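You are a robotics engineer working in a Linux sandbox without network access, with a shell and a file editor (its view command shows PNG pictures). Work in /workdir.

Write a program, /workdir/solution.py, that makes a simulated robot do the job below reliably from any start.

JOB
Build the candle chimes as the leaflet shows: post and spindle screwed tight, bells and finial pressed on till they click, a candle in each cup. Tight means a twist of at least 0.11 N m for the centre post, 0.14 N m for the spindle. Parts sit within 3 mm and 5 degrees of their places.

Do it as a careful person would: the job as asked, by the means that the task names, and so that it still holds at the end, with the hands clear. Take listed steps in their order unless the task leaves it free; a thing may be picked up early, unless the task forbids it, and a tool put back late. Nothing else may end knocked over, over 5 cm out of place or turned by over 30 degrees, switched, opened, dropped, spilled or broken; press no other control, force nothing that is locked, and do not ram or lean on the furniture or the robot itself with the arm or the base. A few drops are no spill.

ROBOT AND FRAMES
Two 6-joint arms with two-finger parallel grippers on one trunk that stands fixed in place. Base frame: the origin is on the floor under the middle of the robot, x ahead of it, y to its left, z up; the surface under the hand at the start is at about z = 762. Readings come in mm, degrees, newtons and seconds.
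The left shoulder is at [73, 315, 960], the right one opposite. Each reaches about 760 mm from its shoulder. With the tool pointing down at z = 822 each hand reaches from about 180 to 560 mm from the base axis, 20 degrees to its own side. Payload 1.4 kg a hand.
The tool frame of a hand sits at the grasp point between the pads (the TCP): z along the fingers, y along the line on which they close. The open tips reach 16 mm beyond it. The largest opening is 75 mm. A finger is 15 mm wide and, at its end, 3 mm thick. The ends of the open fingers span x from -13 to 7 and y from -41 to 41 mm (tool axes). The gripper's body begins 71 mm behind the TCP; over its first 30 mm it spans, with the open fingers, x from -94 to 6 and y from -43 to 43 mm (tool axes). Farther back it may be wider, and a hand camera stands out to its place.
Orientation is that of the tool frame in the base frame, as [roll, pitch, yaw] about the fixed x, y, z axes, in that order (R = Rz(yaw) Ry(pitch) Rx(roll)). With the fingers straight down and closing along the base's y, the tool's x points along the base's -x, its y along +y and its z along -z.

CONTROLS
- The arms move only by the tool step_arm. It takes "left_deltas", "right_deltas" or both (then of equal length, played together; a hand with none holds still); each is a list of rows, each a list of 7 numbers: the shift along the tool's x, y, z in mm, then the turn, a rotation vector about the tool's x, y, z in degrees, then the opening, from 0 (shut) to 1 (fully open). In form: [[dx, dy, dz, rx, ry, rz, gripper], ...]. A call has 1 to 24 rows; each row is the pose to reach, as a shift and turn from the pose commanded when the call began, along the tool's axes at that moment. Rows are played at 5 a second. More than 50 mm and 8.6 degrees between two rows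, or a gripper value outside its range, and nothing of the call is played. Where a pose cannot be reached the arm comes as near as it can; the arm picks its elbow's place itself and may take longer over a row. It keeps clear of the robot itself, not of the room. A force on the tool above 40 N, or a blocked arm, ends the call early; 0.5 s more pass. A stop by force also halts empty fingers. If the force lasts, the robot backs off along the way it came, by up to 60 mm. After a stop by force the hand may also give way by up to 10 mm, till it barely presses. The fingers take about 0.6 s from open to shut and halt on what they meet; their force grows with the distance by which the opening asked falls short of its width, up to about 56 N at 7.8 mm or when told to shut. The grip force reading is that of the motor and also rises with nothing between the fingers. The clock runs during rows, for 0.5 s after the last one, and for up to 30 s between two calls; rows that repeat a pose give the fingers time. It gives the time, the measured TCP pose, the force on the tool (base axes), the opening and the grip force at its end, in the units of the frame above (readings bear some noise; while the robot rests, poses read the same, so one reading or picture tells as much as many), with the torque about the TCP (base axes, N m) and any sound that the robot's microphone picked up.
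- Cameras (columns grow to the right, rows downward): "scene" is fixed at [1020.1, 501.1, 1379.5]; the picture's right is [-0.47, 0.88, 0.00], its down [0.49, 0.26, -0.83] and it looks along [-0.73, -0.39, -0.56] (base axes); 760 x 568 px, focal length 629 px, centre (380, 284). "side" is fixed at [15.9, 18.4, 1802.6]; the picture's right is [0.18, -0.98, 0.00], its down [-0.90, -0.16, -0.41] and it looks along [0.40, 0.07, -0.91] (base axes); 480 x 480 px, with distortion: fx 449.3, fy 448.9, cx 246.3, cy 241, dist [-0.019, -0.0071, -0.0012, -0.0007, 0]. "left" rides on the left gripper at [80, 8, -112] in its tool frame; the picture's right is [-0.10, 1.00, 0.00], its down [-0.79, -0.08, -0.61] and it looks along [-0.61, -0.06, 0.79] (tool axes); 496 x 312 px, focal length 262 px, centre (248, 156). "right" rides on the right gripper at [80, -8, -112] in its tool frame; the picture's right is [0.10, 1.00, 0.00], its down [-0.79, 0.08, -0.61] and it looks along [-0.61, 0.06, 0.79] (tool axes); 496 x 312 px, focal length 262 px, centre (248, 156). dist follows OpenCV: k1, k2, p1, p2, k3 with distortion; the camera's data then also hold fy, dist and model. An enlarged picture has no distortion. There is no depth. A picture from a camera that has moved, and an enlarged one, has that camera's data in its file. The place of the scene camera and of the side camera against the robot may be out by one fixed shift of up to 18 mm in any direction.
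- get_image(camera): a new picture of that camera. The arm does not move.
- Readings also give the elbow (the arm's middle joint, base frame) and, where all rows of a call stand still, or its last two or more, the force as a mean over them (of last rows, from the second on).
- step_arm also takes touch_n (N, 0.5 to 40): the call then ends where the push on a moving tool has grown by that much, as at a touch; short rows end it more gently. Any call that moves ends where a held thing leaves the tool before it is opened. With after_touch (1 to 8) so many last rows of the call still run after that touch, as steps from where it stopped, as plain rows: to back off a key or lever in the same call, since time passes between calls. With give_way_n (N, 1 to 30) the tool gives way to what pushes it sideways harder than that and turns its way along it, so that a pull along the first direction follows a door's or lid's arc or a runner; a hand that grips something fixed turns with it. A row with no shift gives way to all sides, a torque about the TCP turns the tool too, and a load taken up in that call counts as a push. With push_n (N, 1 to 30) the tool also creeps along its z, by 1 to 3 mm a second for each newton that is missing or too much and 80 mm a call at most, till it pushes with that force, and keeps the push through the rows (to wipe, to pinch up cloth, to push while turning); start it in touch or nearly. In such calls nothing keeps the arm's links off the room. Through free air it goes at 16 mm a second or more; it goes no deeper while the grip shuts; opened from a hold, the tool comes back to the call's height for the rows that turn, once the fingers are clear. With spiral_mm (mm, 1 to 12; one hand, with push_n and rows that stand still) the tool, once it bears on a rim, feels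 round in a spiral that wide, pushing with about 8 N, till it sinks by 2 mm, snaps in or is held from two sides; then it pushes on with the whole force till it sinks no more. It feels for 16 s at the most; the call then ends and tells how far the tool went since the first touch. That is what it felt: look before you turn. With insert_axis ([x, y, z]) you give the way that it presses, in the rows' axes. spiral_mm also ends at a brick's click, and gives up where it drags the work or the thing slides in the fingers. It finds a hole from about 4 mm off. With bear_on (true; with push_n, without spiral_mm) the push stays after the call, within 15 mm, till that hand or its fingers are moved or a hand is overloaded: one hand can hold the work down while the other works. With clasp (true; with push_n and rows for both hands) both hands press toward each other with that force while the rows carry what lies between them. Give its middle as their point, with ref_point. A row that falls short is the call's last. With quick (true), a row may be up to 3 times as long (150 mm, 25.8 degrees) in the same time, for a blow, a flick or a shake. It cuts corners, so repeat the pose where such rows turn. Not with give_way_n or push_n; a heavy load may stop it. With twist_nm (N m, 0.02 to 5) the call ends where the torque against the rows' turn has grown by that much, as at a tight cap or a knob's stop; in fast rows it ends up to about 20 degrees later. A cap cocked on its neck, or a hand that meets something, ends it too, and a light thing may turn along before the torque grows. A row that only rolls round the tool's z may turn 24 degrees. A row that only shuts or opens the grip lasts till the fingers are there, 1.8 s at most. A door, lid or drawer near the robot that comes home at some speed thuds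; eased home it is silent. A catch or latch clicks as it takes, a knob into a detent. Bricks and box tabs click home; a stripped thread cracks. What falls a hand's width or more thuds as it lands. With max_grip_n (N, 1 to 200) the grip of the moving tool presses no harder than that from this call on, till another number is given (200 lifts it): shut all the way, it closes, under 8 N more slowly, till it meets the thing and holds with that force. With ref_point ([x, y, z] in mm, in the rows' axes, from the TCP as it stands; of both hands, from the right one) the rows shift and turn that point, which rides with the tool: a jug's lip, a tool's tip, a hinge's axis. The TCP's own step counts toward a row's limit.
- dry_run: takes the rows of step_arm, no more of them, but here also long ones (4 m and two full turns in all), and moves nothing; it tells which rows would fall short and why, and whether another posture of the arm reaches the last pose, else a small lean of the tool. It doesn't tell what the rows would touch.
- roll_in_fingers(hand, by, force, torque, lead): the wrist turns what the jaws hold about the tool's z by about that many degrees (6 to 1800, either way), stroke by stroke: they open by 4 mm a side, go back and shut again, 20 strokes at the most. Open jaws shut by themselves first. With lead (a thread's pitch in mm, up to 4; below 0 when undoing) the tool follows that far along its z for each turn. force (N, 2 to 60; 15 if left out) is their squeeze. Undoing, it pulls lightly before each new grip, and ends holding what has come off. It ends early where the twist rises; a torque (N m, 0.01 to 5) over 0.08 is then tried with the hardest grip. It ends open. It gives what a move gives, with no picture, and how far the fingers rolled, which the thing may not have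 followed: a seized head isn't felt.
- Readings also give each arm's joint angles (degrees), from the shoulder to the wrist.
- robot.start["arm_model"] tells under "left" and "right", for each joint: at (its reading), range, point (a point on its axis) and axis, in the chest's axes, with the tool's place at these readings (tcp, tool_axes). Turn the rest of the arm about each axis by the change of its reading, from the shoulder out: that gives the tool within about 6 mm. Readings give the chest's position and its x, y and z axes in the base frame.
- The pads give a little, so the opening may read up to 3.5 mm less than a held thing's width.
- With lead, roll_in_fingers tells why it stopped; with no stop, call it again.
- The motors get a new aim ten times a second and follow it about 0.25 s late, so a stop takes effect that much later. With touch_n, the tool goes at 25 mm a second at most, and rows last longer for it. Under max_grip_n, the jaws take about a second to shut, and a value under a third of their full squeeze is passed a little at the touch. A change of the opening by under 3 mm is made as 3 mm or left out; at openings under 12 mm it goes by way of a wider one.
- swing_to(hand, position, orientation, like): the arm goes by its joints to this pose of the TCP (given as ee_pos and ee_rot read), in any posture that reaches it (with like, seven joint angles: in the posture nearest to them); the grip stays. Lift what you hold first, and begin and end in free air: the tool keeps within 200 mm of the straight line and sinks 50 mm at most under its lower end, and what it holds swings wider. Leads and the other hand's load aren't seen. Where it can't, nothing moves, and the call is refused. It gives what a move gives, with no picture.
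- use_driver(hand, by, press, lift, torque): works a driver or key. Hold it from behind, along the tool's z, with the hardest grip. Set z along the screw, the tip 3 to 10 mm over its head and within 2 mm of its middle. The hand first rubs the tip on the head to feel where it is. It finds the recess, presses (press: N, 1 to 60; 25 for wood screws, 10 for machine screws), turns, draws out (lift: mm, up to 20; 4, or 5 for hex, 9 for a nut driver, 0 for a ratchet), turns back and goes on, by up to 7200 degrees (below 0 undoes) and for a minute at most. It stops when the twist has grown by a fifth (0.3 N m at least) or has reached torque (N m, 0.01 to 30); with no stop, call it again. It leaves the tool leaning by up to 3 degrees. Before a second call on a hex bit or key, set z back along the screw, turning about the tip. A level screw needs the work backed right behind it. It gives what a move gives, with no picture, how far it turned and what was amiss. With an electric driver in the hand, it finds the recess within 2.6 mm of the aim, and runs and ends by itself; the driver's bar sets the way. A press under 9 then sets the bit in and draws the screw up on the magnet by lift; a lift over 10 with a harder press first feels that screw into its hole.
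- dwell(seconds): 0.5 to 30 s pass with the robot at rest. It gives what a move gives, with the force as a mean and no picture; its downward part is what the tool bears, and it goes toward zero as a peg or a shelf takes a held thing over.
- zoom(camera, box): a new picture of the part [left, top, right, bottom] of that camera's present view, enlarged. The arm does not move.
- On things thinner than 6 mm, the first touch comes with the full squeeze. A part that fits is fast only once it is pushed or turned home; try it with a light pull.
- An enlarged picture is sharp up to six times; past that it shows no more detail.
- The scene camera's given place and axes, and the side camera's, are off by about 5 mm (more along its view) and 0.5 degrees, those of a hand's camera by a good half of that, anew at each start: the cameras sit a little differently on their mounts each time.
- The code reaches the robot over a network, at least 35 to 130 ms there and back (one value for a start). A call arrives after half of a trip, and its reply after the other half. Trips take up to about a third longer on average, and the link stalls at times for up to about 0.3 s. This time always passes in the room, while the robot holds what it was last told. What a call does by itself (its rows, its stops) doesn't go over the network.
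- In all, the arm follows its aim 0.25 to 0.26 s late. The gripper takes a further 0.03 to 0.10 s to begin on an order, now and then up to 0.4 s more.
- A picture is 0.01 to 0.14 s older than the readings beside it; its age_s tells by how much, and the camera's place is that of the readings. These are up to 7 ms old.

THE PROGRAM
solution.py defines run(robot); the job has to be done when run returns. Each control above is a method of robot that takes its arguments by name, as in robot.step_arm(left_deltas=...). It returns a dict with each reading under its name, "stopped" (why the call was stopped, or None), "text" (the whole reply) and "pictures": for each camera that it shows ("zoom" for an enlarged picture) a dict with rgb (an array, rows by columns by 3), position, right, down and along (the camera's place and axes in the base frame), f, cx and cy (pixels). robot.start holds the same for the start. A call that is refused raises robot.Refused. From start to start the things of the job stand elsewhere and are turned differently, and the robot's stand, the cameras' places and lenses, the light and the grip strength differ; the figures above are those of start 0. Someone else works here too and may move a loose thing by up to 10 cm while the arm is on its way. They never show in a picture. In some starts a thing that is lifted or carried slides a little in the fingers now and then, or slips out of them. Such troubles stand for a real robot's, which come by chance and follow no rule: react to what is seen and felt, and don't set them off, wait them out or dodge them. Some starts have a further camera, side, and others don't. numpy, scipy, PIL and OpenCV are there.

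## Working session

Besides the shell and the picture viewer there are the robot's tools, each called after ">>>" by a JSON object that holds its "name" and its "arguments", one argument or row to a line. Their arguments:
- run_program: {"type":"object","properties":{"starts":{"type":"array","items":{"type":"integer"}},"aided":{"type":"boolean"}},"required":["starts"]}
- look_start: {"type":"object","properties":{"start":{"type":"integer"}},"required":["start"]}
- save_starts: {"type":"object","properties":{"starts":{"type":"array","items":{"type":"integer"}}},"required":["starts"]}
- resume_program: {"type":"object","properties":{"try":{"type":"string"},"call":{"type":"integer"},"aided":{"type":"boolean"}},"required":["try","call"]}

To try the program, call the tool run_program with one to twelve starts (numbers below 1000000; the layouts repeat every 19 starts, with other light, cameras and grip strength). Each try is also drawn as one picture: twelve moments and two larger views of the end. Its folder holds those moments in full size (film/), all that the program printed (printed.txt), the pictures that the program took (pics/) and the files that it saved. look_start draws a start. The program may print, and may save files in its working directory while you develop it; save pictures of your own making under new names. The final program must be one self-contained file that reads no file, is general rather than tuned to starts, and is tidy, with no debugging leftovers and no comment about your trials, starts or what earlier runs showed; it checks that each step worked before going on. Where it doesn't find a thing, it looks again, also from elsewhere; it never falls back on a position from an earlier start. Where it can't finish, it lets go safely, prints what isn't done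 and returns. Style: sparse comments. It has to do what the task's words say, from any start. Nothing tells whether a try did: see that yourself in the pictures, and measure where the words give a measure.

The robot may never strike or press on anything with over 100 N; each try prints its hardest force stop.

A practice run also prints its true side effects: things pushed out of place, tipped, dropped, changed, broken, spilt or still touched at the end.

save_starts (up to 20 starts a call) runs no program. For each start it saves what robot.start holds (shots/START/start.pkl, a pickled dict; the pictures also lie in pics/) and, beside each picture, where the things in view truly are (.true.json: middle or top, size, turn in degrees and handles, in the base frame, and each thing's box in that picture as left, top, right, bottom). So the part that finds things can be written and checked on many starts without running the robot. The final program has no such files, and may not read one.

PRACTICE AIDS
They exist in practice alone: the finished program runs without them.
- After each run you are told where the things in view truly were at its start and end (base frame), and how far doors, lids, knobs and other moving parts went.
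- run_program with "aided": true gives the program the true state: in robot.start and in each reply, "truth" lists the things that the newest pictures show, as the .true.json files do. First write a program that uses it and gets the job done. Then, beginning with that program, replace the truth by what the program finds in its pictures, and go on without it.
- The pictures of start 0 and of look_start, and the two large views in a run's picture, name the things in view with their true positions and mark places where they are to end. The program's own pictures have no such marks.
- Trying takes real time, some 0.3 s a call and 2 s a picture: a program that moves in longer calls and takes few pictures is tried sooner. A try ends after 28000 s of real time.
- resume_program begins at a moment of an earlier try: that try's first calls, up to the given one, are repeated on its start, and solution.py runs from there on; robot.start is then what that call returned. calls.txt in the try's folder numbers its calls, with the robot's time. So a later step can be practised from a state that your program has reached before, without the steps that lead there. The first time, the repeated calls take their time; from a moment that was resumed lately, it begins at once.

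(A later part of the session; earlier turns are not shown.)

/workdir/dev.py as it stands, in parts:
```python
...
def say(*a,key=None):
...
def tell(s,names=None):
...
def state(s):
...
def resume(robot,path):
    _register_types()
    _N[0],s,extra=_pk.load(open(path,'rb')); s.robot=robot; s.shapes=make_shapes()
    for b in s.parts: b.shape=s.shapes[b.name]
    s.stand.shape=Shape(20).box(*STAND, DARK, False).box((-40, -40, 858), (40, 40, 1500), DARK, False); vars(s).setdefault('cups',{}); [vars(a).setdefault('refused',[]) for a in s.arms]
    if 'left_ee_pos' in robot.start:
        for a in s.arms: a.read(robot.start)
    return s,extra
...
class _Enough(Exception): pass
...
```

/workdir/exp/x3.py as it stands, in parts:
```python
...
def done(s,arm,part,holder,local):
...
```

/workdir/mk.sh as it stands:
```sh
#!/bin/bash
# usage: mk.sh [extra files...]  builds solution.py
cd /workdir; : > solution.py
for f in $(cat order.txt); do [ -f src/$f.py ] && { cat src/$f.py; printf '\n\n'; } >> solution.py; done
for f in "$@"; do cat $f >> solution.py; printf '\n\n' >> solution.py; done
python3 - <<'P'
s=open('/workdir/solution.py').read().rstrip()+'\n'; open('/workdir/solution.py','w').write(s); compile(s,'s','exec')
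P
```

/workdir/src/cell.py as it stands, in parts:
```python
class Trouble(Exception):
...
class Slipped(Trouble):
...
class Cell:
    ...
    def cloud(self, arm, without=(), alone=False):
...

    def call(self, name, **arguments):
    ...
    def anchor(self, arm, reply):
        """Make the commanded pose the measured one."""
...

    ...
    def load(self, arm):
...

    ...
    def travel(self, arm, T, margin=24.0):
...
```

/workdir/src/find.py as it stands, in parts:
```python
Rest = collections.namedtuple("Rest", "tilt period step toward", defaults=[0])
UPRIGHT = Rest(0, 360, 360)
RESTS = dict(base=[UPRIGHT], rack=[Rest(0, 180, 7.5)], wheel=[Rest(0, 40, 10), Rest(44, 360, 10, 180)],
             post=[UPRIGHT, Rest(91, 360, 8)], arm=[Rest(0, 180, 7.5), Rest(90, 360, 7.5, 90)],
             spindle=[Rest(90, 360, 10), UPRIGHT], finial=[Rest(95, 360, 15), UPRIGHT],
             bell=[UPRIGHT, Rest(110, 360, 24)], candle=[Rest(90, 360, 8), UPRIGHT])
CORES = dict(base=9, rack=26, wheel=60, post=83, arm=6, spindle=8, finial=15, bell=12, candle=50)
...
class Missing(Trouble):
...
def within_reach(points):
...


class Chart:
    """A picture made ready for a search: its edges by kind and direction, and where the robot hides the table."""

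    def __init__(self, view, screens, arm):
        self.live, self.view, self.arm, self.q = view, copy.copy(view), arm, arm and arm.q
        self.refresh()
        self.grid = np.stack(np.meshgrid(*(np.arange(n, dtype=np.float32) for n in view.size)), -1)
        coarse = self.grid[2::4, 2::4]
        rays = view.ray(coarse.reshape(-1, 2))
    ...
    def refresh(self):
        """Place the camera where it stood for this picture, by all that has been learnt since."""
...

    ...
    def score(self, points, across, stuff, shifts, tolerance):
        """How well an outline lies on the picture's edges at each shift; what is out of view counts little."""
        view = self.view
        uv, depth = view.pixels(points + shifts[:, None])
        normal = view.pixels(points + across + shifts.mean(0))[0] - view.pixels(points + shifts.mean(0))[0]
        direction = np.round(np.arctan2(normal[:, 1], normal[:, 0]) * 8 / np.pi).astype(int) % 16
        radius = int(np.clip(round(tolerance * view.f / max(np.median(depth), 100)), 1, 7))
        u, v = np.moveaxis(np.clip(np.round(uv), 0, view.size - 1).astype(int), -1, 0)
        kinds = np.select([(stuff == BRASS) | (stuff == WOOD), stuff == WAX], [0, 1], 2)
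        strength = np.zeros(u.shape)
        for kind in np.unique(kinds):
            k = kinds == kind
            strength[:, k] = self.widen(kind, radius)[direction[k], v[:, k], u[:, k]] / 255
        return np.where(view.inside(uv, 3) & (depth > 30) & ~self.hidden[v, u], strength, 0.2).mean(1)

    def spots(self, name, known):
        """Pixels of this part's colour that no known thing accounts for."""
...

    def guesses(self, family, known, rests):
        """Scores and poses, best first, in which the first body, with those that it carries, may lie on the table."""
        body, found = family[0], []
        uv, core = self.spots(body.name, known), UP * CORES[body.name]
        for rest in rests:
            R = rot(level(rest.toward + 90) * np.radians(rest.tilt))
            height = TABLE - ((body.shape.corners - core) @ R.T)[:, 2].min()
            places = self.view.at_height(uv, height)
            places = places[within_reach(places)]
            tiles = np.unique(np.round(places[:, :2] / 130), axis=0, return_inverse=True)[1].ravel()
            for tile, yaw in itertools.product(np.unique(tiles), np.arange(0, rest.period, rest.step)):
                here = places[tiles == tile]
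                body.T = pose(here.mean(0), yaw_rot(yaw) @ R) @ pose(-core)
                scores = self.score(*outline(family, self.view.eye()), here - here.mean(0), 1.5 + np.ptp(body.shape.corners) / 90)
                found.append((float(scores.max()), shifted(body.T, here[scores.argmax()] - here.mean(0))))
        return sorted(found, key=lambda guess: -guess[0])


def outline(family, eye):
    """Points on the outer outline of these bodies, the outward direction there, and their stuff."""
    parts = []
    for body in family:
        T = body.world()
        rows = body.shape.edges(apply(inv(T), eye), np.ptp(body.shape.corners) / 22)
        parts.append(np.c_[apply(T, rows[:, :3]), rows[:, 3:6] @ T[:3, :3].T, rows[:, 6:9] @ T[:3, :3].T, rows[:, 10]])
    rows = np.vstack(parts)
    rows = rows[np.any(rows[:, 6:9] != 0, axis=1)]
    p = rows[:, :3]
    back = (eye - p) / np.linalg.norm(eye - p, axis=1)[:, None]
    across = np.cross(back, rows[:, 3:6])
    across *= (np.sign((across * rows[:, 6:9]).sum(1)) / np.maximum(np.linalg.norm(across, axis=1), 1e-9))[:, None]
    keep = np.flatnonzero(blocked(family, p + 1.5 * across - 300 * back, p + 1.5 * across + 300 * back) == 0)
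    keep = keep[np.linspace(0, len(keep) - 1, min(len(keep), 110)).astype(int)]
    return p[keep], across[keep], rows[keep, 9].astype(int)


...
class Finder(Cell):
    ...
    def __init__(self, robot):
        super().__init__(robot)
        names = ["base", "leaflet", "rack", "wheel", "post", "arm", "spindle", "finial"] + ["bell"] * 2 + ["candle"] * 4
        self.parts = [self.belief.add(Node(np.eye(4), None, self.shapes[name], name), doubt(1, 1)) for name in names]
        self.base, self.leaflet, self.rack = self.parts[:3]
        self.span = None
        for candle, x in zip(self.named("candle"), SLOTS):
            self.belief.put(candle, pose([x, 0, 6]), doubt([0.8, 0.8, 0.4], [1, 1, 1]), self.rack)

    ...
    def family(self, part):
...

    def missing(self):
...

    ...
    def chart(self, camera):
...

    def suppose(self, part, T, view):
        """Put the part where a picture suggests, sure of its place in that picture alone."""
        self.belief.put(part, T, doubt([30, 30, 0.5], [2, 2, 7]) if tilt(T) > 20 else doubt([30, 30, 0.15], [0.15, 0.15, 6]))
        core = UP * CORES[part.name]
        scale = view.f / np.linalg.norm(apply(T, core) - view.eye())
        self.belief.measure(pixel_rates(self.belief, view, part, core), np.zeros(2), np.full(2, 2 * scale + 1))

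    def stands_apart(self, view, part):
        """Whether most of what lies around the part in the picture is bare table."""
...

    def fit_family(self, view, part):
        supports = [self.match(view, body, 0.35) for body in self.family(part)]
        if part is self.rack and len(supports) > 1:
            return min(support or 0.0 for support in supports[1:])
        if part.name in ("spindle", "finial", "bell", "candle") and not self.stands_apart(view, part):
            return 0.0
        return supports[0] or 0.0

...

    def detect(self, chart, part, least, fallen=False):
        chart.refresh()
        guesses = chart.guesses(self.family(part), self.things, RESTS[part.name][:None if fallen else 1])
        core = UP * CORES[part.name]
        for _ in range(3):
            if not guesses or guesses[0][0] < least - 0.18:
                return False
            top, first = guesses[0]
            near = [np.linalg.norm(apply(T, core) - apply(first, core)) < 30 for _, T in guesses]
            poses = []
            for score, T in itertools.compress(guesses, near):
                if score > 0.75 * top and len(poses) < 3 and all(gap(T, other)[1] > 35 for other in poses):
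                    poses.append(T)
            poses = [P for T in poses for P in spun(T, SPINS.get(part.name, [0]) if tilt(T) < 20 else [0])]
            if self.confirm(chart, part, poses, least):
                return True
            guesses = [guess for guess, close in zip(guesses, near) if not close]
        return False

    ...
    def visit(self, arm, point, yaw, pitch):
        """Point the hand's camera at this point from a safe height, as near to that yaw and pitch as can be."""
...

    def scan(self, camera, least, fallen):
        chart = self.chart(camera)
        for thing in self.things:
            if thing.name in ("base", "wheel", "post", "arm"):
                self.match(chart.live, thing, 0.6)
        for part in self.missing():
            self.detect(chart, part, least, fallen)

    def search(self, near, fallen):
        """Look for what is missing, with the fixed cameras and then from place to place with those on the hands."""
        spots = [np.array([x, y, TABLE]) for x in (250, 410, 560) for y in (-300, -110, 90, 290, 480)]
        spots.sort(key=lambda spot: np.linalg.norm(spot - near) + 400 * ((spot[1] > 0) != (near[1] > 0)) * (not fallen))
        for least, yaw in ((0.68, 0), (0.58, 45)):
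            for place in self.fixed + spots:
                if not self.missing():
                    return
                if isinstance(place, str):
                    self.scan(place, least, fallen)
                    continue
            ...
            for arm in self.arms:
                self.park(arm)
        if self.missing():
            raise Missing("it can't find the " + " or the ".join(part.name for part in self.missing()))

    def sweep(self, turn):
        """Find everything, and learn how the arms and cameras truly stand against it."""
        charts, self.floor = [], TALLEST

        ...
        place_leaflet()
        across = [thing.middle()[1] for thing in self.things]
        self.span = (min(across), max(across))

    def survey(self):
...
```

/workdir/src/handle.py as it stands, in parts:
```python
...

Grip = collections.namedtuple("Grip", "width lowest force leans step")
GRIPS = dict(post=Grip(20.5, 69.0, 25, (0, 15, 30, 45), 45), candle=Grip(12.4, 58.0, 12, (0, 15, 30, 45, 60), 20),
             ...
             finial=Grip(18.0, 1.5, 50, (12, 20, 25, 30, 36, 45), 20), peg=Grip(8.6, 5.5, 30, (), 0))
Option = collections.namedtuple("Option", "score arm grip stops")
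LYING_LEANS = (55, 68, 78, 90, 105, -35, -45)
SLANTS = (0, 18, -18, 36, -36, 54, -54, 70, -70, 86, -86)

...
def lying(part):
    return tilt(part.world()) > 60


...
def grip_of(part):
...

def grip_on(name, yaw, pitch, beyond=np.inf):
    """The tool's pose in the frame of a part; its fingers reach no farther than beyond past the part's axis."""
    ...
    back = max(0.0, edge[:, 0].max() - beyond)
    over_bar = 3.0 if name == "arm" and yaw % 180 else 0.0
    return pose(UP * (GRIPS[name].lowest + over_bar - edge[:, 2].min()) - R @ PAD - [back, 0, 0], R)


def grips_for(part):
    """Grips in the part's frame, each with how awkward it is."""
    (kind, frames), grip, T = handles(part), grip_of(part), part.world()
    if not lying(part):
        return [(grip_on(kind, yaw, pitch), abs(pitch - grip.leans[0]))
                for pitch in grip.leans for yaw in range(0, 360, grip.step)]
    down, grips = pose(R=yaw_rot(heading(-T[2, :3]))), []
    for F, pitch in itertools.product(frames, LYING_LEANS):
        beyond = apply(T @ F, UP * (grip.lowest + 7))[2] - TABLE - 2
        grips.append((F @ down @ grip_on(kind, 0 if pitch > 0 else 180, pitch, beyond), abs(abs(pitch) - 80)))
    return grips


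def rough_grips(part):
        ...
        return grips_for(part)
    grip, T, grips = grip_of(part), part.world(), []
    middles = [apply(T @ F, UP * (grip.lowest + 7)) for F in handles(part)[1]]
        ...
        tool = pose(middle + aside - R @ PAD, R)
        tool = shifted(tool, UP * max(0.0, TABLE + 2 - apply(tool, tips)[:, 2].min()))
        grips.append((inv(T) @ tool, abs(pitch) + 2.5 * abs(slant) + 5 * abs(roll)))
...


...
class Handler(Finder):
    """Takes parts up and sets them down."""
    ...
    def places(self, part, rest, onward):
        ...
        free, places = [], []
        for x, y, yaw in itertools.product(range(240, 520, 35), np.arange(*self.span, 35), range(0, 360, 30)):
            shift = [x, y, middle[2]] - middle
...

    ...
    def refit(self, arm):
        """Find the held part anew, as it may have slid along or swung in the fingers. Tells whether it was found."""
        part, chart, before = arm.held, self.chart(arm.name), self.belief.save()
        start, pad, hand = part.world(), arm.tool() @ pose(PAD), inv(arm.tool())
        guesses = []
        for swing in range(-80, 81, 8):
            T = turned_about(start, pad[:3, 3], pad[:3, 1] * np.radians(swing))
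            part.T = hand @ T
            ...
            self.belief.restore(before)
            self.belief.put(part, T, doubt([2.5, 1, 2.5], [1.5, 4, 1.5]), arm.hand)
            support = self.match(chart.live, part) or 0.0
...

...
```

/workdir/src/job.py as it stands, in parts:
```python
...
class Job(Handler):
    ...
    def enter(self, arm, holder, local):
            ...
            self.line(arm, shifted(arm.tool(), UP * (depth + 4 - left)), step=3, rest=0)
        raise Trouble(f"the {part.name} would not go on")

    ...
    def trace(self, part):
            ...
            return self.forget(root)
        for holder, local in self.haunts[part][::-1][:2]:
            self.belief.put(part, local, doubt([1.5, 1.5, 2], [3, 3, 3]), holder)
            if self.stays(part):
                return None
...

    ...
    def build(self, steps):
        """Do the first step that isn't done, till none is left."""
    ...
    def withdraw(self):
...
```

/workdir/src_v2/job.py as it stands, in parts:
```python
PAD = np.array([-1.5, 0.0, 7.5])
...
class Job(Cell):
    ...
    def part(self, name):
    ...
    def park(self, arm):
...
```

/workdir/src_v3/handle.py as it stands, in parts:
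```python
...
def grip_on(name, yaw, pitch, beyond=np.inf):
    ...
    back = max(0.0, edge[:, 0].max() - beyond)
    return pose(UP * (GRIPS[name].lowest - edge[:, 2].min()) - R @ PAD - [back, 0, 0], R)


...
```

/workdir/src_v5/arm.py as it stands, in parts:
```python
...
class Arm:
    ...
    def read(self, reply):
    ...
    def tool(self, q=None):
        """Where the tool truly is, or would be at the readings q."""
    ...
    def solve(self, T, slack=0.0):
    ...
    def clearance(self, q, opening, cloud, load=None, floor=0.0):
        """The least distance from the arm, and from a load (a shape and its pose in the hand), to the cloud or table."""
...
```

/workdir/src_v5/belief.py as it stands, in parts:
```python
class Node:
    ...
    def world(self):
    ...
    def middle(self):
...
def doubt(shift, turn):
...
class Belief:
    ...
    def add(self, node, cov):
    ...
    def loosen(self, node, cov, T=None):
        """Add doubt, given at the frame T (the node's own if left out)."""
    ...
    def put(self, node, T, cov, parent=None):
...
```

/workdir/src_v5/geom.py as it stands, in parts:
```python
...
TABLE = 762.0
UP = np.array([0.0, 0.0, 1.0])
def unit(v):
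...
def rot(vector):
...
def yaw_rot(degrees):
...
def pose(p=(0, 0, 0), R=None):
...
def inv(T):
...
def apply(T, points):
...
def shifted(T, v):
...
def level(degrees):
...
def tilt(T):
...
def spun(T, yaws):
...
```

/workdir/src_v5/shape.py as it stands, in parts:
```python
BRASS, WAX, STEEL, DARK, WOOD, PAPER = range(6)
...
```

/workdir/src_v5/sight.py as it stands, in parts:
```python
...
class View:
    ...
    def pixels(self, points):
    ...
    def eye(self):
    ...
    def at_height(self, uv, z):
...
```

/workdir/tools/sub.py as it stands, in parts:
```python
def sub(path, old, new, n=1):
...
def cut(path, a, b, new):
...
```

```bash
cd /workdir && export OMP_NUM_THREADS=1 OPENBLAS_NUM_THREADS=1 && cp -r src src_v6pre && (python3 tools/plan2.py all arm,spindle,finial,bell > /tmp/before.txt 2>&1 &) ; sleep 5; cat tools/ck.py; cat > /tmp/e.py <<'E'
exec(open('/workdir/tools/sub.py').read())
F,H,J='/workdir/src/find.py','/workdir/src/handle.py','/workdir/src/job.py'
# set-down area
sub(F,"""        across = [thing.middle()[1] for thing in self.things]
        self.span = (min(across), max(across))
""","""        middles = np.array([thing.middle() for thing in self.things])
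        self.area = list(itertools.product(np.arange(max(240, middles[:, 0].min() - 5), 520, 35),
                                           np.arange(middles[:, 1].min(), middles[:, 1].max(), 35)))
""")
sub(F,"self.span = None","self.area = []")
sub(H,"for x, y, yaw in itertools.product(range(240, 520, 35), np.arange(*self.span, 35), range(0, 360, 30)):","for (x, y), yaw in itertools.product(self.area, range(0, 360, 30)):")
sub(F,'''"""Find everything, and learn how the arms and cameras truly stand against it."""''','''"""Find everything, and learn how the arms and cameras truly stand against it. Between the things there is surely table."""''')
# empty outline
sub(F,"""        view = self.view
        uv, depth = view.pixels(points + shifts[:, None])
""","""        view = self.view
        if not len(points):
            return np.zeros(len(shifts))
        uv, depth = view.pixels(points + shifts[:, None])
""")
sub(F,"wheel=[Rest(0, 40, 10), Rest(44, 360, 10, 180)],\n             post=[UPRIGHT, Rest(91, 360, 8)], arm=[Rest(0, 180, 7.5), Rest(90, 360, 7.5, 90)],",
      "post=[UPRIGHT, Rest(91, 360, 8)],\n             wheel=[Rest(0, 40, 10), Rest(45, 360, 10, 180), Rest(59, 360, 10, 90)],\n             arm=[Rest(0, 180, 7.5), Rest(90, 360, 7.5, 90)],")
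sub(H,"tilt(part.world()) > 60","tilt(part.world()) > 70")
# arm on its flats
cut(H,'Grip = collections','Option =','''Grip = collections.namedtuple("Grip", "width lowest force leans yaws", defaults=[range(0, 360, 20)])
FLATS = np.arange(0, 360, 45)
GRIPS = dict(post=Grip(20.5, 69.0, 25, (0, 15, 30, 45), FLATS), candle=Grip(12.4, 58.0, 12, (0, 15, 30, 45, 60)),
             arm=Grip(18.0, 5.5, 25, (0, -12, 15, 30, 42), FLATS + 22.5), bell=Grip(14.0, 16.8, 50, (10, 0, 20, 28, 45)),
             wheel=Grip(16.0, 61.0, 25, (0, 15, 30, 45, 55)), spindle=Grip(21.0, 1.0, 30, (0, -12, 30, 45, 60), FLATS),
             finial=Grip(18.0, 1.5, 50, (12, 20, 25, 30, 36, 45)), peg=Grip(8.6, 5.5, 30, ()))
''')
sub(H,'''    over_bar = 3.0 if name == "arm" and yaw % 180 else 0.0
    return pose(UP * (GRIPS[name].lowest + over_bar - edge''','''    return pose(UP * (GRIPS[name].lowest - edge''')
sub(H,'''        return [(grip_on(kind, yaw, pitch), abs(pitch - grip.leans[0]))
                for pitch in grip.leans for yaw in range(0, 360, grip.step)]''','''        return [(grip_on(kind, yaw, pitch), abs(pitch - grip.leans[0])) for pitch in grip.leans for yaw in grip.yaws]''')
E
sleep 200; cat /tmp/before.txt
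```

```text
exec(open('/workdir/tools/L.py').read())
import types
_mod=types.ModuleType('devmod'); sys.modules['devmod']=_mod
for k,v in list(globals().items()):
    if isinstance(v,type): setattr(_mod,k,v)
def ck(path):
    n,s,extra=pickle.load(open(path,'rb')); s.shapes=make_shapes()
    for b in s.parts: b.shape=s.shapes[b.name]
    return s,extra
 0 arm 85l lean 15/-12; spin 82r lean 11/-49; bell 85l lean 10/-20; bell 84l lean 19/60; fini 77l lean 5/-7
 1 arm 82l lean 29/-32; spin 84r lean 21/50; bell 78l lean 27/-100; bell 87l lean 19/-19; fini NONE turn(120) 79l lean 14/53 slant 0 roll 0 stand 175 to [366. 348.] (4s)
 2 arm 70r lean 11/36; spin 73r lean 43/65; bell 87l lean 19/20; bell 87l lean 10/20; fini 82l lean 16/22
 3 arm 73r lean 11/30; spin 72l lean 44/-78; bell 86l lean 19/0; bell 86l lean 19/40; fini 83l lean 17/-1
 4 arm 84l lean 14/-48; spin 76r lean 20/149; bell 87l lean 10/-21; bell 86l lean 20/0; fini 79l lean 26/52
 5 arm 83l lean 14/-1; spin 70r lean 44/-1; bell 86l lean 19/-20; bell 86l lean 19/20; fini NONE turn(108) 74l lean 10/84 slant 0 roll -9 stand 166 to [371. 329.] (4s)
 6 arm 83l lean 30/-69; spin 87r lean 11/18; bell 87l lean 20/20; bell 85l lean 10/19; fini 53l lean 50/-41 turn(96) 77l lean 14/-41 slant 0 roll 0 stand 83 to [343. 273.] (5s)
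 7 arm 80r lean 15/55; spin 84r lean 21/-18; bell 83l lean 27/0; bell 86l lean 20/-38; fini 84l lean 15/48
 8 arm 81l lean 30/-98; spin 83l lean 11/-88; bell 86l lean 19/19; bell 87l lean 20/-20; fini NONE turn(118) 83l lean 0/42 slant 0 roll 0 stand 33 to [242. 455.] (5s)
 9 arm 82r lean 15/6; spin NONE turn(110) 79l lean 14/-68 slant 0 roll 0 stand 167 to [490. 162.] (4s); bell 84l lean 28/-19; bell 86l lean 19/-19; fini 81l lean 17/110
10 arm 83r lean 15/11; spin 82r lean 22/-36; bell 68r lean 44/139; bell 87l lean 20/-20; fini NONE turn(123) 76l lean 15/-38 slant 0 roll 0 stand 165 to [269.  32.] (4s)
11 DRAW spindle[(17, 'right', 'lean 0/3', 17, array([ 283., -132.])), (17, 'right', 'lean 10/19', 12, array([ 280., -118.])), (14, 'left', 'lean 0/3', 16, array([ 295., -104.])), (13, 'left', 'lean 15/19', 7, array([300., -55.])), (12, 'left', 'lean 17/19', 7, array([300., -89.])), (11, 'right', 'lean 10/3', 18, array([ 284., -130.])), (7, 'left', 'lean 17/19', 5, array([ 315., -108.])), (7, 'left', 'lean 15/3', 21, array([361., -48.])), (6, 'right', 'lean 17/3', 27, array([317., -94.])), (4, 'right', 'lean 0/-12', 17, array([ 281., -128.]))]; arm NONE turn(123) 71r lean 0/-9 slant 0 roll 0 stand 21 to [379. -76.] (5s); spin 84r lean 21/43; bell 85l lean 10/0; bell 81l lean 9/-19; fini 77l lean 27/84
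12 arm 82r lean 14/74; spin 84r lean 11/90; bell 87l lean 19/-19; bell 84l lean 28/-20; fini 82l lean 16/-52
13 arm 84l lean 14/-93; spin NONE turn(126) 83r lean 15/14 slant 0 roll 0 stand 29 to [ 267. -283.] (5s); bell 87l lean 20/-20; bell 86l lean 19/-20; fini 68l lean 49/14
14 arm 79l lean 15/-8; spin 82r lean 0/63; bell 86l lean 20/19; bell 86l lean 19/0; fini 77l lean 17/-128
15 arm 83r lean 15/-38; spin 63r lean 11/-65 turn(106) 86r lean 0/-65 slant 0 roll 0 stand 126 to [ 314. -173.] (6s); bell 85r lean 28/59; bell 86l lean 20/-19; fini 82l lean 15/67
16 arm 79l lean 29/-94; spin 77l lean 1/-102; bell 84l lean 28/19; bell 86r lean 19/80; fini 82l lean 5/-68
17 arm 80l lean 30/-76; spin 73l lean 44/-31; bell 82l lean 28/-19; bell 87l lean 19/0; fini 64l lean 49/9 turn(122) 84l lean 0/9 slant 0 roll 0 stand 136 to [373. 407.] (5s)
18 arm 72l lean 12/-40; spin NONE turn(125) 81r lean 14/64 slant 0 roll 0 stand 130 to [284. -74.] (6s); bell 85l lean 10/-40; bell 87l lean 20/0; fini 76r lean 5/100
```

```bash
cd /workdir && python3 /tmp/e.py && sed -n 770,890p runs/030_start56/log.txt | grep -E "@|hover|REFIT|in hand|sunk|^--|OPTION" | cut -c1-150
```

```text
   @566 left: fing 85/0.0 fing 79/0.0 arm 81/0.9 
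   @568 left: fing 79/0.0 fing 74/0.0 arm 80/0.3 
   @574 left: fing 60/0.0 fing 51/0.0 arm 20/1.1 arm 19/3.5 
 chart left @575 
   @575 left: arm 21/3.8 arm 18/1.5 arm 16/3.6 arm 23/1.9 
 REFIT False arm pad in part [-0.3 -0.3 14.9] cpu0.6 lean 12 
 in hand 0.4,0.2,0.0 tilt 0.8 yaw 0 
-- enter left post 
   @577 left: fing 50/0.0 fing 45/0.0 arm 27/0.4 arm 24/3.0 post 66/0.2 post 69/0.2 base 83/0.9 whee 78/1.4 spin 82/0.1 fini 77/0.4 cand 84/0.0 cand 5
   @578 scene: arm 18/1.7 arm 23/3.7 post 69/0.0 post 69/0.2 
 chart left @579 
   @579 left: arm 43/1.6 arm 45/1.1 arm 43/2.6 arm 43/0.6 
 REFIT False arm pad in part [-0.3 -0.3 14.9] cpu0.8 lean 12 
   @585 left: fing 46/0.0 fing 44/0.0 arm 28/0.3 arm 28/4.0 post 73/0.3 base 87/0.2 spin 83/0.3 fini 74/0.1 cand 80/0.0 cand 56/0.1 cand 78/0.1 bell 6
   @586 scene: arm 16/1.2 arm 42!4/2.0 post 66/0.0 post 66/0.1 
 chart left @587 
   @587 left: arm 38/2.7 arm 41/1.5 arm 41/1.7 arm 41/5.0 
 REFIT False arm pad in part [-0.3 -0.3 14.9] cpu0.7 lean 12 
 hover 0.1,0.1,24.1 tilt 0.1 yaw 0 
 sunk 0.3,1.6,20.9 tilt 0.5 yaw 0 
   @593 left: fing 46/0.0 fing 42/0.0 arm 28/0.2 arm 27/4.6 post 65/1.2 post 56/3.1 
   @594 scene: arm 17/1.2 arm 35!5/4.5 post 64/0.0 post 64/0.3 
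   @596 left: fing 46/0.0 fing 42/0.0 arm 27/0.4 arm 28/4.2 post 69/0.3 post 67/0.6 base 85/0.3 spin 80/0.7 fini 68/0.1 cand 80/0.1 cand 61/0.1 cand 8
   @597 scene: arm 15/1.5 arm 22/4.2 post 65/0.0 post 65/0.2 
 chart left @598 
   @598 left: arm 39/2.8 arm 39/2.1 arm 39/6.0 arm 40/1.0 
 REFIT False arm pad in part [-0.3 -0.3 14.9] cpu0.7 lean 12 
 hover -0.5,0.4,24.2 tilt 0.5 yaw -0 
 sunk -0.3,-0.9,21.0 tilt 0.1 yaw 0 
   @603 left: fing 46/0.0 fing 41/0.0 arm 29/0.8 arm 28/3.7 post 72/0.3 
   @604 scene: arm 16/1.1 arm 23/4.0 post 69/0.0 post 71/0.2 
   @606 left: fing 46/0.0 fing 45/0.0 arm 27/0.7 arm 29/3.7 post 73/0.5 base 87/0.1 spin 77/0.2 fini 75/0.0 cand 80/0.1 cand 65/0.0 cand 77/0.0 bell 6
   @607 scene: arm 15/1.3 arm 23/3.9 post 66/0.0 post 66/0.2 
 chart left @608 
   @608 left: arm 36/3.3 arm 38/2.1 arm 41/0.6 arm 39/6.0 
 REFIT False arm pad in part [-0.3 -0.3 14.9] cpu0.7 lean 12 
 hover -0.4,-2.1,25.3 tilt 0.1 yaw -0 
 sunk -0.6,0.7,20.6 tilt 0.6 yaw 0 
   @618 left: fing 48/0.0 fing 40/0.0 arm 29/0.8 arm 27/3.5 post 69/0.8 post 53/2.5 
   @619 scene: arm 15/1.4 arm 23/4.1 post 63/0.0 post 65/0.3 
   @621 left: fing 43/0.0 fing 42/0.0 arm 27/0.5 arm 28/2.7 post 59/0.4 post 46/4.6 base 87/0.3 spin 82/0.4 fini 76/0.1 cand 79/0.0 cand 60/0.1 cand 8
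   @622 scene: arm 16/1.6 arm 35!4/3.3 post 66/0.0 post 67/0.2 
 chart left @623 
   @623 left: arm 36/2.3 arm 39/1.4 arm 32/2.5 arm 34/2.3 
 REFIT False arm pad in part [-0.3 -0.3 14.9] cpu0.7 lean 12 
   @629 left: fing 48/0.0 fing 41/0.0 arm 28/0.7 arm 28/0.8 post 67/0.5 post 68/0.6 base 86/0.4 spin 82/0.6 fini 75/0.1 cand 82/0.0 cand 62/0.1 cand 7
   @630 scene: arm 16/1.6 arm 24/3.8 post 62/0.0 post 63/0.2 
 chart left @631 
   @631 left: arm 39/1.5 arm 41/1.9 arm 44/1.0 arm 40/4.2 
 REFIT False arm pad in part [-0.3 -0.3 14.9] cpu0.7 lean 12 
 hover -0.4,0.4,24.7 tilt 0.1 yaw 0 
 sunk 0.9,-0.1,-0.6 tilt 0.3 yaw 0 
   @646 left: fing 45/0.0 fing 40/0.0 arm 29/0.5 arm 29/2.3 post 59/2.1 post 59/2.3 
   @647 scene: arm 19/1.5 arm 27/3.8 post 61/0.0 post 61/0.2 
 sunk 1.8,1.1,-0.9 tilt 0.8 yaw 0 
-- release left post 
   @652 left: fing 77/0.0 fing 92/0.0 arm 31/2.9 arm 35/15.1 post 67/1.7 post 64/1.6 base 83/0.5 spin 78/0.5 fini 73/0.1 cand 77/0.1 cand 75/0.2 cand 
   @653 scene: arm 28!4/4.3 arm 41/3.9 post 59/0.0 post 61/0.3 
   @656 left: arm 26/6.0 arm 30!3/7.2 post 75/4.6 base 87/0.6 cand 57/0.2 cand 69/0.5 cand 86/0.3 base 90/4.3 cand 57/0.5 cand 67/0.4 cand 86/0.3 arm 
   @657 scene: arm 44!3/3.0 arm 40/3.4 post 59/0.0 post 58/0.2 
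```

```bash
cd /workdir && cat > /tmp/e.py <<'E'
exec(open('/workdir/tools/sub.py').read())
F,H,J='/workdir/src/find.py','/workdir/src/handle.py','/workdir/src/job.py'
sub(H,"SLANTS = (0, 18,","TWISTS = dict(arm=(0, 11, -11, 22, -22))\nSLANTS = (0, 18,")
sub(H,"""        start, pad, hand = part.world(), arm.tool() @ pose(PAD), inv(arm.tool())
        guesses = []
        for swing in range(-80, 81, 8):
""","""        pad, hand, guesses = arm.tool() @ pose(PAD), inv(arm.tool()), []
        for start, swing in itertools.product(spun(part.world(), TWISTS.get(part.name, [0])), range(-80, 81, 8)):
""")
sub(H,"as it may have slid along or swung in the fingers","as it may have slid, swung or turned in the fingers")
sub(H,"doubt([2.5, 1, 2.5], [1.5, 4, 1.5]), arm.hand)","doubt([2.5, 1, 2.5], [1.5, 4, 4 if part.name in TWISTS else 1.5]), arm.hand)")
sub(J,"""        for holder, local in self.haunts[part][::-1][:2]:
            self.belief.put(part, local, doubt([1.5, 1.5, 2], [3, 3, 3]), holder)
""","""        for (holder, local), twist in itertools.product(self.haunts[part][::-1][:2], TWISTS.get(part.name, [0])):
            self.belief.put(part, local @ pose(R=yaw_rot(twist)), doubt([1.5, 1.5, 2], [3, 3, 4]), holder)
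""")
sub(J,'raise Trouble(f"the {part.name} would not go on")','raise Slipped(f"the {part.name} would not go on")')

# parts that have fallen onto the base or the rack
cut(F,"    def guesses(self, family","def outline(",'''    def guesses(self, family, known, rests, bed):
        """Scores and poses, best first, in which the first body, with those that it carries, may lie on the bed or table."""
        body, found = family[0], []
        uv, core = self.spots(body.name, [thing for thing in known if thing is not bed]), UP * CORES[body.name]
        for rest in rests:
            R = rot(level(rest.toward + 90) * np.radians(rest.tilt))
            height = TABLE + (CORES[bed.name] if bed else 0) - ((body.shape.corners - core) @ R.T)[:, 2].min()
            places = self.view.at_height(uv, height)
            places = places[np.linalg.norm(places - bed.middle(), axis=1) < 120 if bed else within_reach(places)]
            tiles = np.unique(np.round(places[:, :2] / 130), axis=0, return_inverse=True)[1].ravel()
            for tile, yaw in itertools.product(np.unique(tiles), np.arange(0, rest.period, rest.step)):
                here = places[tiles == tile]
                body.T = pose(here.mean(0), yaw_rot(yaw) @ R) @ pose(-core)
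                points, across, stuff = outline(family, self.view.eye())
                scores = self.score(points, across, np.where(stuff == BRASS, STEEL, stuff) if bed else stuff,
                                    here - here.mean(0), 1.5 + np.ptp(body.shape.corners) / 90)
                found.append((float(scores.max()), shifted(body.T, here[scores.argmax()] - here.mean(0))))
        return sorted(found, key=lambda guess: -guess[0])


''')
sub(F,"""        self.belief.put(part, T, doubt([30, 30, 0.5], [2, 2, 7]) if tilt(T) > 20 else doubt([30, 30, 0.15], [0.15, 0.15, 6]))
""","""        self.belief.put(part, T, doubt([30, 30, 0.5], [2, 2, 7]) if tilt(T) > 20 else doubt([30, 30, 0.15], [0.15, 0.15, 6]))
        if raised(part):
            self.belief.loosen(part, doubt([0, 0, 4], [6, 6, 0]), pose(part.middle()))
""")
sub(F,"class Chart:",'''def raised(part):
    return apply(part.world(), part.shape.corners)[:, 2].min() > TABLE + 4


class Chart:''')
sub(F,"""        if part.name in ("spindle", "finial", "bell", "candle") and not self.stands_apart(view, part):""",
      """        if small and not self.stands_apart(view, part):""")
sub(F,"""    def fit_family(self, view, part):
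""","""    def fit_family(self, view, part):
        small = part.name in ("spindle", "finial", "bell", "candle") and not raised(part)
""")
sub(F,"""    def detect(self, chart, part, least, fallen=False):
        chart.refresh()
        guesses = chart.guesses(self.family(part), self.things, RESTS[part.name][:None if fallen else 1])
""","""    def detect(self, chart, part, least, fallen=False, bed=None):
        chart.refresh()
        guesses = chart.guesses(self.family(part), self.things, RESTS[part.name][:None if fallen else 1], bed)
""")
sub(F,"def scan(self, camera, least, fallen):","def scan(self, camera, least, fallen, bed=None):")
sub(F,"            self.detect(chart, part, least, fallen)\n","            self.detect(chart, part, least, fallen, bed)\n")
sub(F,"""                self.park(arm)
        if self.missing():
            raise Missing(""","""                self.park(arm)
        for yaw, bed, arm in itertools.product((0, 50, -50), (self.base, self.rack), self.arms):
            if fallen and self.missing() and bed in self.things and self.visit(arm, bed.middle(), yaw, 10):
                self.scan(arm.name, 0.62, fallen, bed)
        if self.missing():
            raise Missing(""")
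sub(F,'''"""Look for what is missing, with the fixed cameras and then from place to place with those on the hands."""''',
'''"""Look for what is missing with the fixed cameras, then with those on the hands, at last on the base and rack."""''')
E
python3 /tmp/e.py && sed -i 's/^    across = \[thing.middle.*$/    m=np.array([t.middle() for t in job.things]); job.area=list(itertools.product(np.arange(max(240,m[:,0].min()-5),520,35),np.arange(m[:,1].min(),m[:,1].max(),35)))/' tools/plan2.py && export OMP_NUM_THREADS=1 OPENBLAS_NUM_THREADS=1 && (python3 tools/plan2.py 0,1,2,3,4,5,6,7,8,9 arm,spindle,finial > /tmp/a1.txt 2>&1 & python3 tools/plan2.py 10,11,12,13,14,15,16,17,18 arm,spindle,finial > /tmp/a2.txt 2>&1; wait); cat /tmp/a1.txt /tmp/a2.txt | sed -E 's/DRAW spindle\[(.{60}).*\]; arm/DRAW \1; arm/'
```

```text
 0 arm 84l lean 15/-19; spin 82r lean 11/-49; fini 77l lean 5/-7
 1 arm 81l lean 29/-40; spin 84r lean 21/50; fini NONE turn(120) 79l lean 14/53 slant 0 roll 0 stand 175 to [366. 348.] (4s)
 2 arm 66r lean 11/-15 turn(154) 78r lean 11/-15 slant 0 roll 0 stand 18 to [ 240. -156.] (4s); spin 73r lean 43/65; fini 82l lean 16/22
 3 arm 65r lean 0/7 turn(148) 75r lean 0/7 slant 0 roll 0 stand 6 to [ 276. -132.] (4s); spin 72l lean 44/-78; fini 83l lean 17/-1
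 4 arm 85l lean 14/-56; spin 76r lean 20/149; fini 79l lean 26/52
 5 arm 81l lean 14/-39; spin 70r lean 44/-1; fini NONE turn(104) 74l lean 10/84 slant 0 roll -9 stand 166 to [358. 329.] (3s)
 6 arm 82l lean 30/-61; spin 87r lean 11/18; fini 53l lean 50/-41 turn(102) 77l lean 14/-41 slant 0 roll 0 stand 83 to [354. 273.] (5s)
 7 arm 80r lean 30/47; spin 84r lean 21/-18; fini 84l lean 15/48
 8 arm 81l lean 30/-90; spin 83l lean 11/-88; fini NONE turn(125) 83l lean 0/42 slant 0 roll 0 stand 33 to [255. 455.] (5s)
 9 arm 82r lean 15/14; spin NONE turn(105) 78l lean 14/-68 slant 0 roll 0 stand 167 to [504. 197.] (4s); fini 81l lean 17/110
10 arm 82r lean 15/18; spin 82r lean 22/-36; fini NONE turn(123) 76l lean 15/-38 slant 0 roll 0 stand 165 to [269.  32.] (4s)
11 DRAW (17, 'right', 'lean 0/3', 17, array([ 283., -132.])), (17, '; arm NONE turn(134) 66r lean 0/-31 slant 0 roll 0 stand 4 to [379. -76.] (3s); spin 84r lean 21/43; fini 77l lean 27/84
12 arm 82r lean 14/67; spin 84r lean 11/90; fini 82l lean 16/-52
13 arm 83l lean 14/-100; spin NONE turn(134) 83r lean 15/14 slant 0 roll 0 stand 29 to [ 254. -283.] (6s); fini 68l lean 49/14
14 arm 81r lean 30/29; spin 82r lean 0/63; fini 77l lean 17/-128
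15 arm 81r lean 15/-31; spin 63r lean 11/-65 turn(99) 86r lean 0/-65 slant 0 roll 0 stand 126 to [ 334. -173.] (6s); fini 82l lean 15/67
16 arm 80l lean 29/-87; spin 77l lean 1/-102; fini 82l lean 5/-68
17 arm 81l lean 30/-69; spin 73l lean 44/-31; fini 64l lean 49/9 turn(119) 84l lean 0/9 slant 0 roll 0 stand 136 to [376. 407.] (5s)
18 arm 67l lean 0/-17 turn(158) 82r lean 0/27 slant 0 roll 0 stand 18 to [239. -51.] (4s); spin NONE turn(125) 81r lean 14/64 slant 0 roll 0 stand 130 to [284. -74.] (6s); fini 76r lean 5/100
```

```bash
cd /workdir && cat > /tmp/e.py <<'E'
exec(open('/workdir/tools/sub.py').read())
F,H,J='/workdir/src/find.py','/workdir/src/handle.py','/workdir/src/job.py'
cut(H,'FLATS =','Option =','''FLATS = range(0, 360, 45)
HUB_FLATS = [corner + turn for corner in FLATS for turn in (15, 22.5, 30)]
GRIPS = dict(post=Grip(20.5, 69.0, 25, (0, 15, 30, 45), FLATS), candle=Grip(12.4, 58.0, 12, (0, 15, 30, 45, 60)),
             arm=Grip(18.0, 5.5, 25, (0, -12, 15, 30, 42), HUB_FLATS), bell=Grip(14.0, 16.8, 50, (10, 0, 20, 28, 45)),
             wheel=Grip(16.0, 61.0, 25, (0, 15, 30, 45, 55)), spindle=Grip(21.0, 1.0, 30, (0, -12, 30, 45, 60), FLATS),
             finial=Grip(18.0, 1.5, 50, (12, 20, 25, 30, 36, 45)), peg=Grip(8.6, 5.5, 30, ()))
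''')
# fingers stop at what the part lies on
sub(H,'''def grips_for(part):
''','''def bed_height(part):
    return apply(part.world(), part.shape.corners)[:, 2].min() if raised(part) else TABLE


def grips_for(part):
''')
sub(H,"[2] - TABLE - 2\n","[2] - bed_height(part) - 2\n")
sub(H,"max(0.0, TABLE + 2 - apply(tool, tips)[:, 2].min())","max(0.0, bed + 2 - apply(tool, tips)[:, 2].min())")
sub(H,"grip, T, grips = grip_of(part), part.world(), []","grip, T, bed, grips = grip_of(part), part.world(), bed_height(part), []")
E
python3 /tmp/e.py; export OMP_NUM_THREADS=1 OPENBLAS_NUM_THREADS=1; python3 tools/plan2.py 2,3,11,18 arm | sed -E 's/DRAW spindle\[(.{60}).*\]; arm/DRAW \1; arm/'; ls runs/023_start7 | grep -E "^c" | tr '\n' ' '; grep -n -E "CHECKPOINT|TROUBLE" runs/023_start7/log.txt | cut -c1-80
```

```text
 2 arm 70r lean 11/36
 3 arm 68r lean 0/15
11 DRAW (17, 'right', 'lean 0/3', 17, array([ 283., -132.])), (17, '; arm NONE turn(134) 70r lean 11/50 slant 0 roll 0 stand 2 to [ 415. -146.] (5s)
18 arm 70r lean 42/124
c0002_right.jpg c0005_right.jpg c0007_right.jpg c0010_left.jpg c0012_left.jpg c0014_left.jpg c0016_scene.jpg c0017_side.jpg c0018_scene.jpg c0029_side.jpg c0515_scene.jpg c0516_side.jpg c0518_right.jpg c0521_left.jpg c0524_right.jpg c0526_right.jpg c0529_left.jpg c0531_left.jpg c0534_right.jpg c0536_right.jpg c0538_right.jpg c0541_left.jpg c0543_left.jpg c0547_left.jpg c0549_left.jpg c0551_left.jpg c0553_left.jpg c0555_scene.jpg c0556_side.jpg c0558_right.jpg c0561_left.jpg c0565_right.jpg c0567_right.jpg c0571_left.jpg c0573_left.jpg c0576_right.jpg c0578_right.jpg c0580_right.jpg c0583_left.jpg c0585_left.jpg c0588_left.jpg c0590_left.jpg c0592_left.jpg c0594_left.jpg calls.pkl calls.txt ck_0.pkl ck_1.pkl ck_2.pkl ck_3.pkl ck_4.pkl ck_5.pkl 79:CHECKPOINT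 0 call 44 t60 cpu22 
286:CHECKPOINT 1 call 235 t339 cpu34 
343:CHECKPOINT 2 call 277 t388 cpu39 
401:TROUBLE Trouble("the candle doesn't sit right") t440 #322 verify:1850 <leave
471:CHECKPOINT 3 call 376 t495 cpu51 
555:CHECKPOINT 4 call 444 t561 cpu59 
613:CHECKPOINT 5 call 487 t603 cpu63 
639:TROUBLE Slipped('the arm has slipped') t626 #505 command:880 <play:904 <trav
```

```bash
cd /workdir && cat > exp/drop2.py <<'E'
UNTIL=99
NO_SIDE=lambda st: int(abs(st['left_ee_pos'][0])*10)%3==0
DROP={'post':.5,'candle':.35,'arm':.6,'spindle':.8,'bell':.5,'wheel':.5,'finial':.8}
def HOOK(job):
    rng=np.random.default_rng(int(abs(job.robot.start['left_ee_pos'][1])*10)); done=set()
    lift=Handler.lift
    def l(s,arm,part,G):
        lift(s,arm,part,G)
        if part in done: return
        done.add(part)
        if rng.random()>DROP.get(part.name,0): return
        if part.name=='candle' and rng.random()<.5: goal=part.middle()+rng.normal(0,8,3)*[1,1,0]+UP*10
        elif part.name=='wheel': goal=part.middle()+UP*10
        else:
            goal=s.base.middle()+unit((part.middle()-s.base.middle())*[1,1,0])*rng.uniform(45,90); goal[2]=part.middle()[2]+rng.uniform(20,60)
        for up in (0,40,80,120):
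            T=shifted(arm.tool(),goal+UP*up-part.middle()); q=arm.solve(T,3)
            if q is not None and arm.clearance(q,arm.opening+14,s.cloud(arm),s.load(arm))>12: break
        else: return
        s.travel(arm,T); say('DROP',part.name,'from',part.middle(),'base',s.base.middle())
        k=arm.name+'_deltas'; g=(arm.opening+14)/75
        r=s.call('step_arm',**{k:[[0]*6+[g]]*3}); r=s.call('step_arm',**{k:[[0]*7]*3}); s.anchor(arm,r); arm.aimed=arm.q
        raise Slipped('dropped')
    Handler.lift=l
    while True:
        try: job.build(_STEPS); say('DONE'); state(job); raise _Enough()
        except Trouble as e:
            st=[x for x in _STEPS if x.part not in job.done]
            say('GAVE UP',repr(e),st and st[0].text,'#%d'%_N[0]); tell(job)
            if not st or st[0].part.name in('post','spindle','wheel','arm'): raise
            job.withdraw(); job.done.add(st[0].part)
            for p in job.missing(): job.parts.remove(p)
E
sed -i "s/vars(s).setdefault('cups',{});/vars(s).setdefault('cups',{}); 'area' in vars(s) or setattr(s,'area',list(itertools.product(range(290,520,35),np.arange(*s.span,35))));/" dev.py && ./mk.sh dev.py exp/drop2.py
```

```text
(no output)
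```

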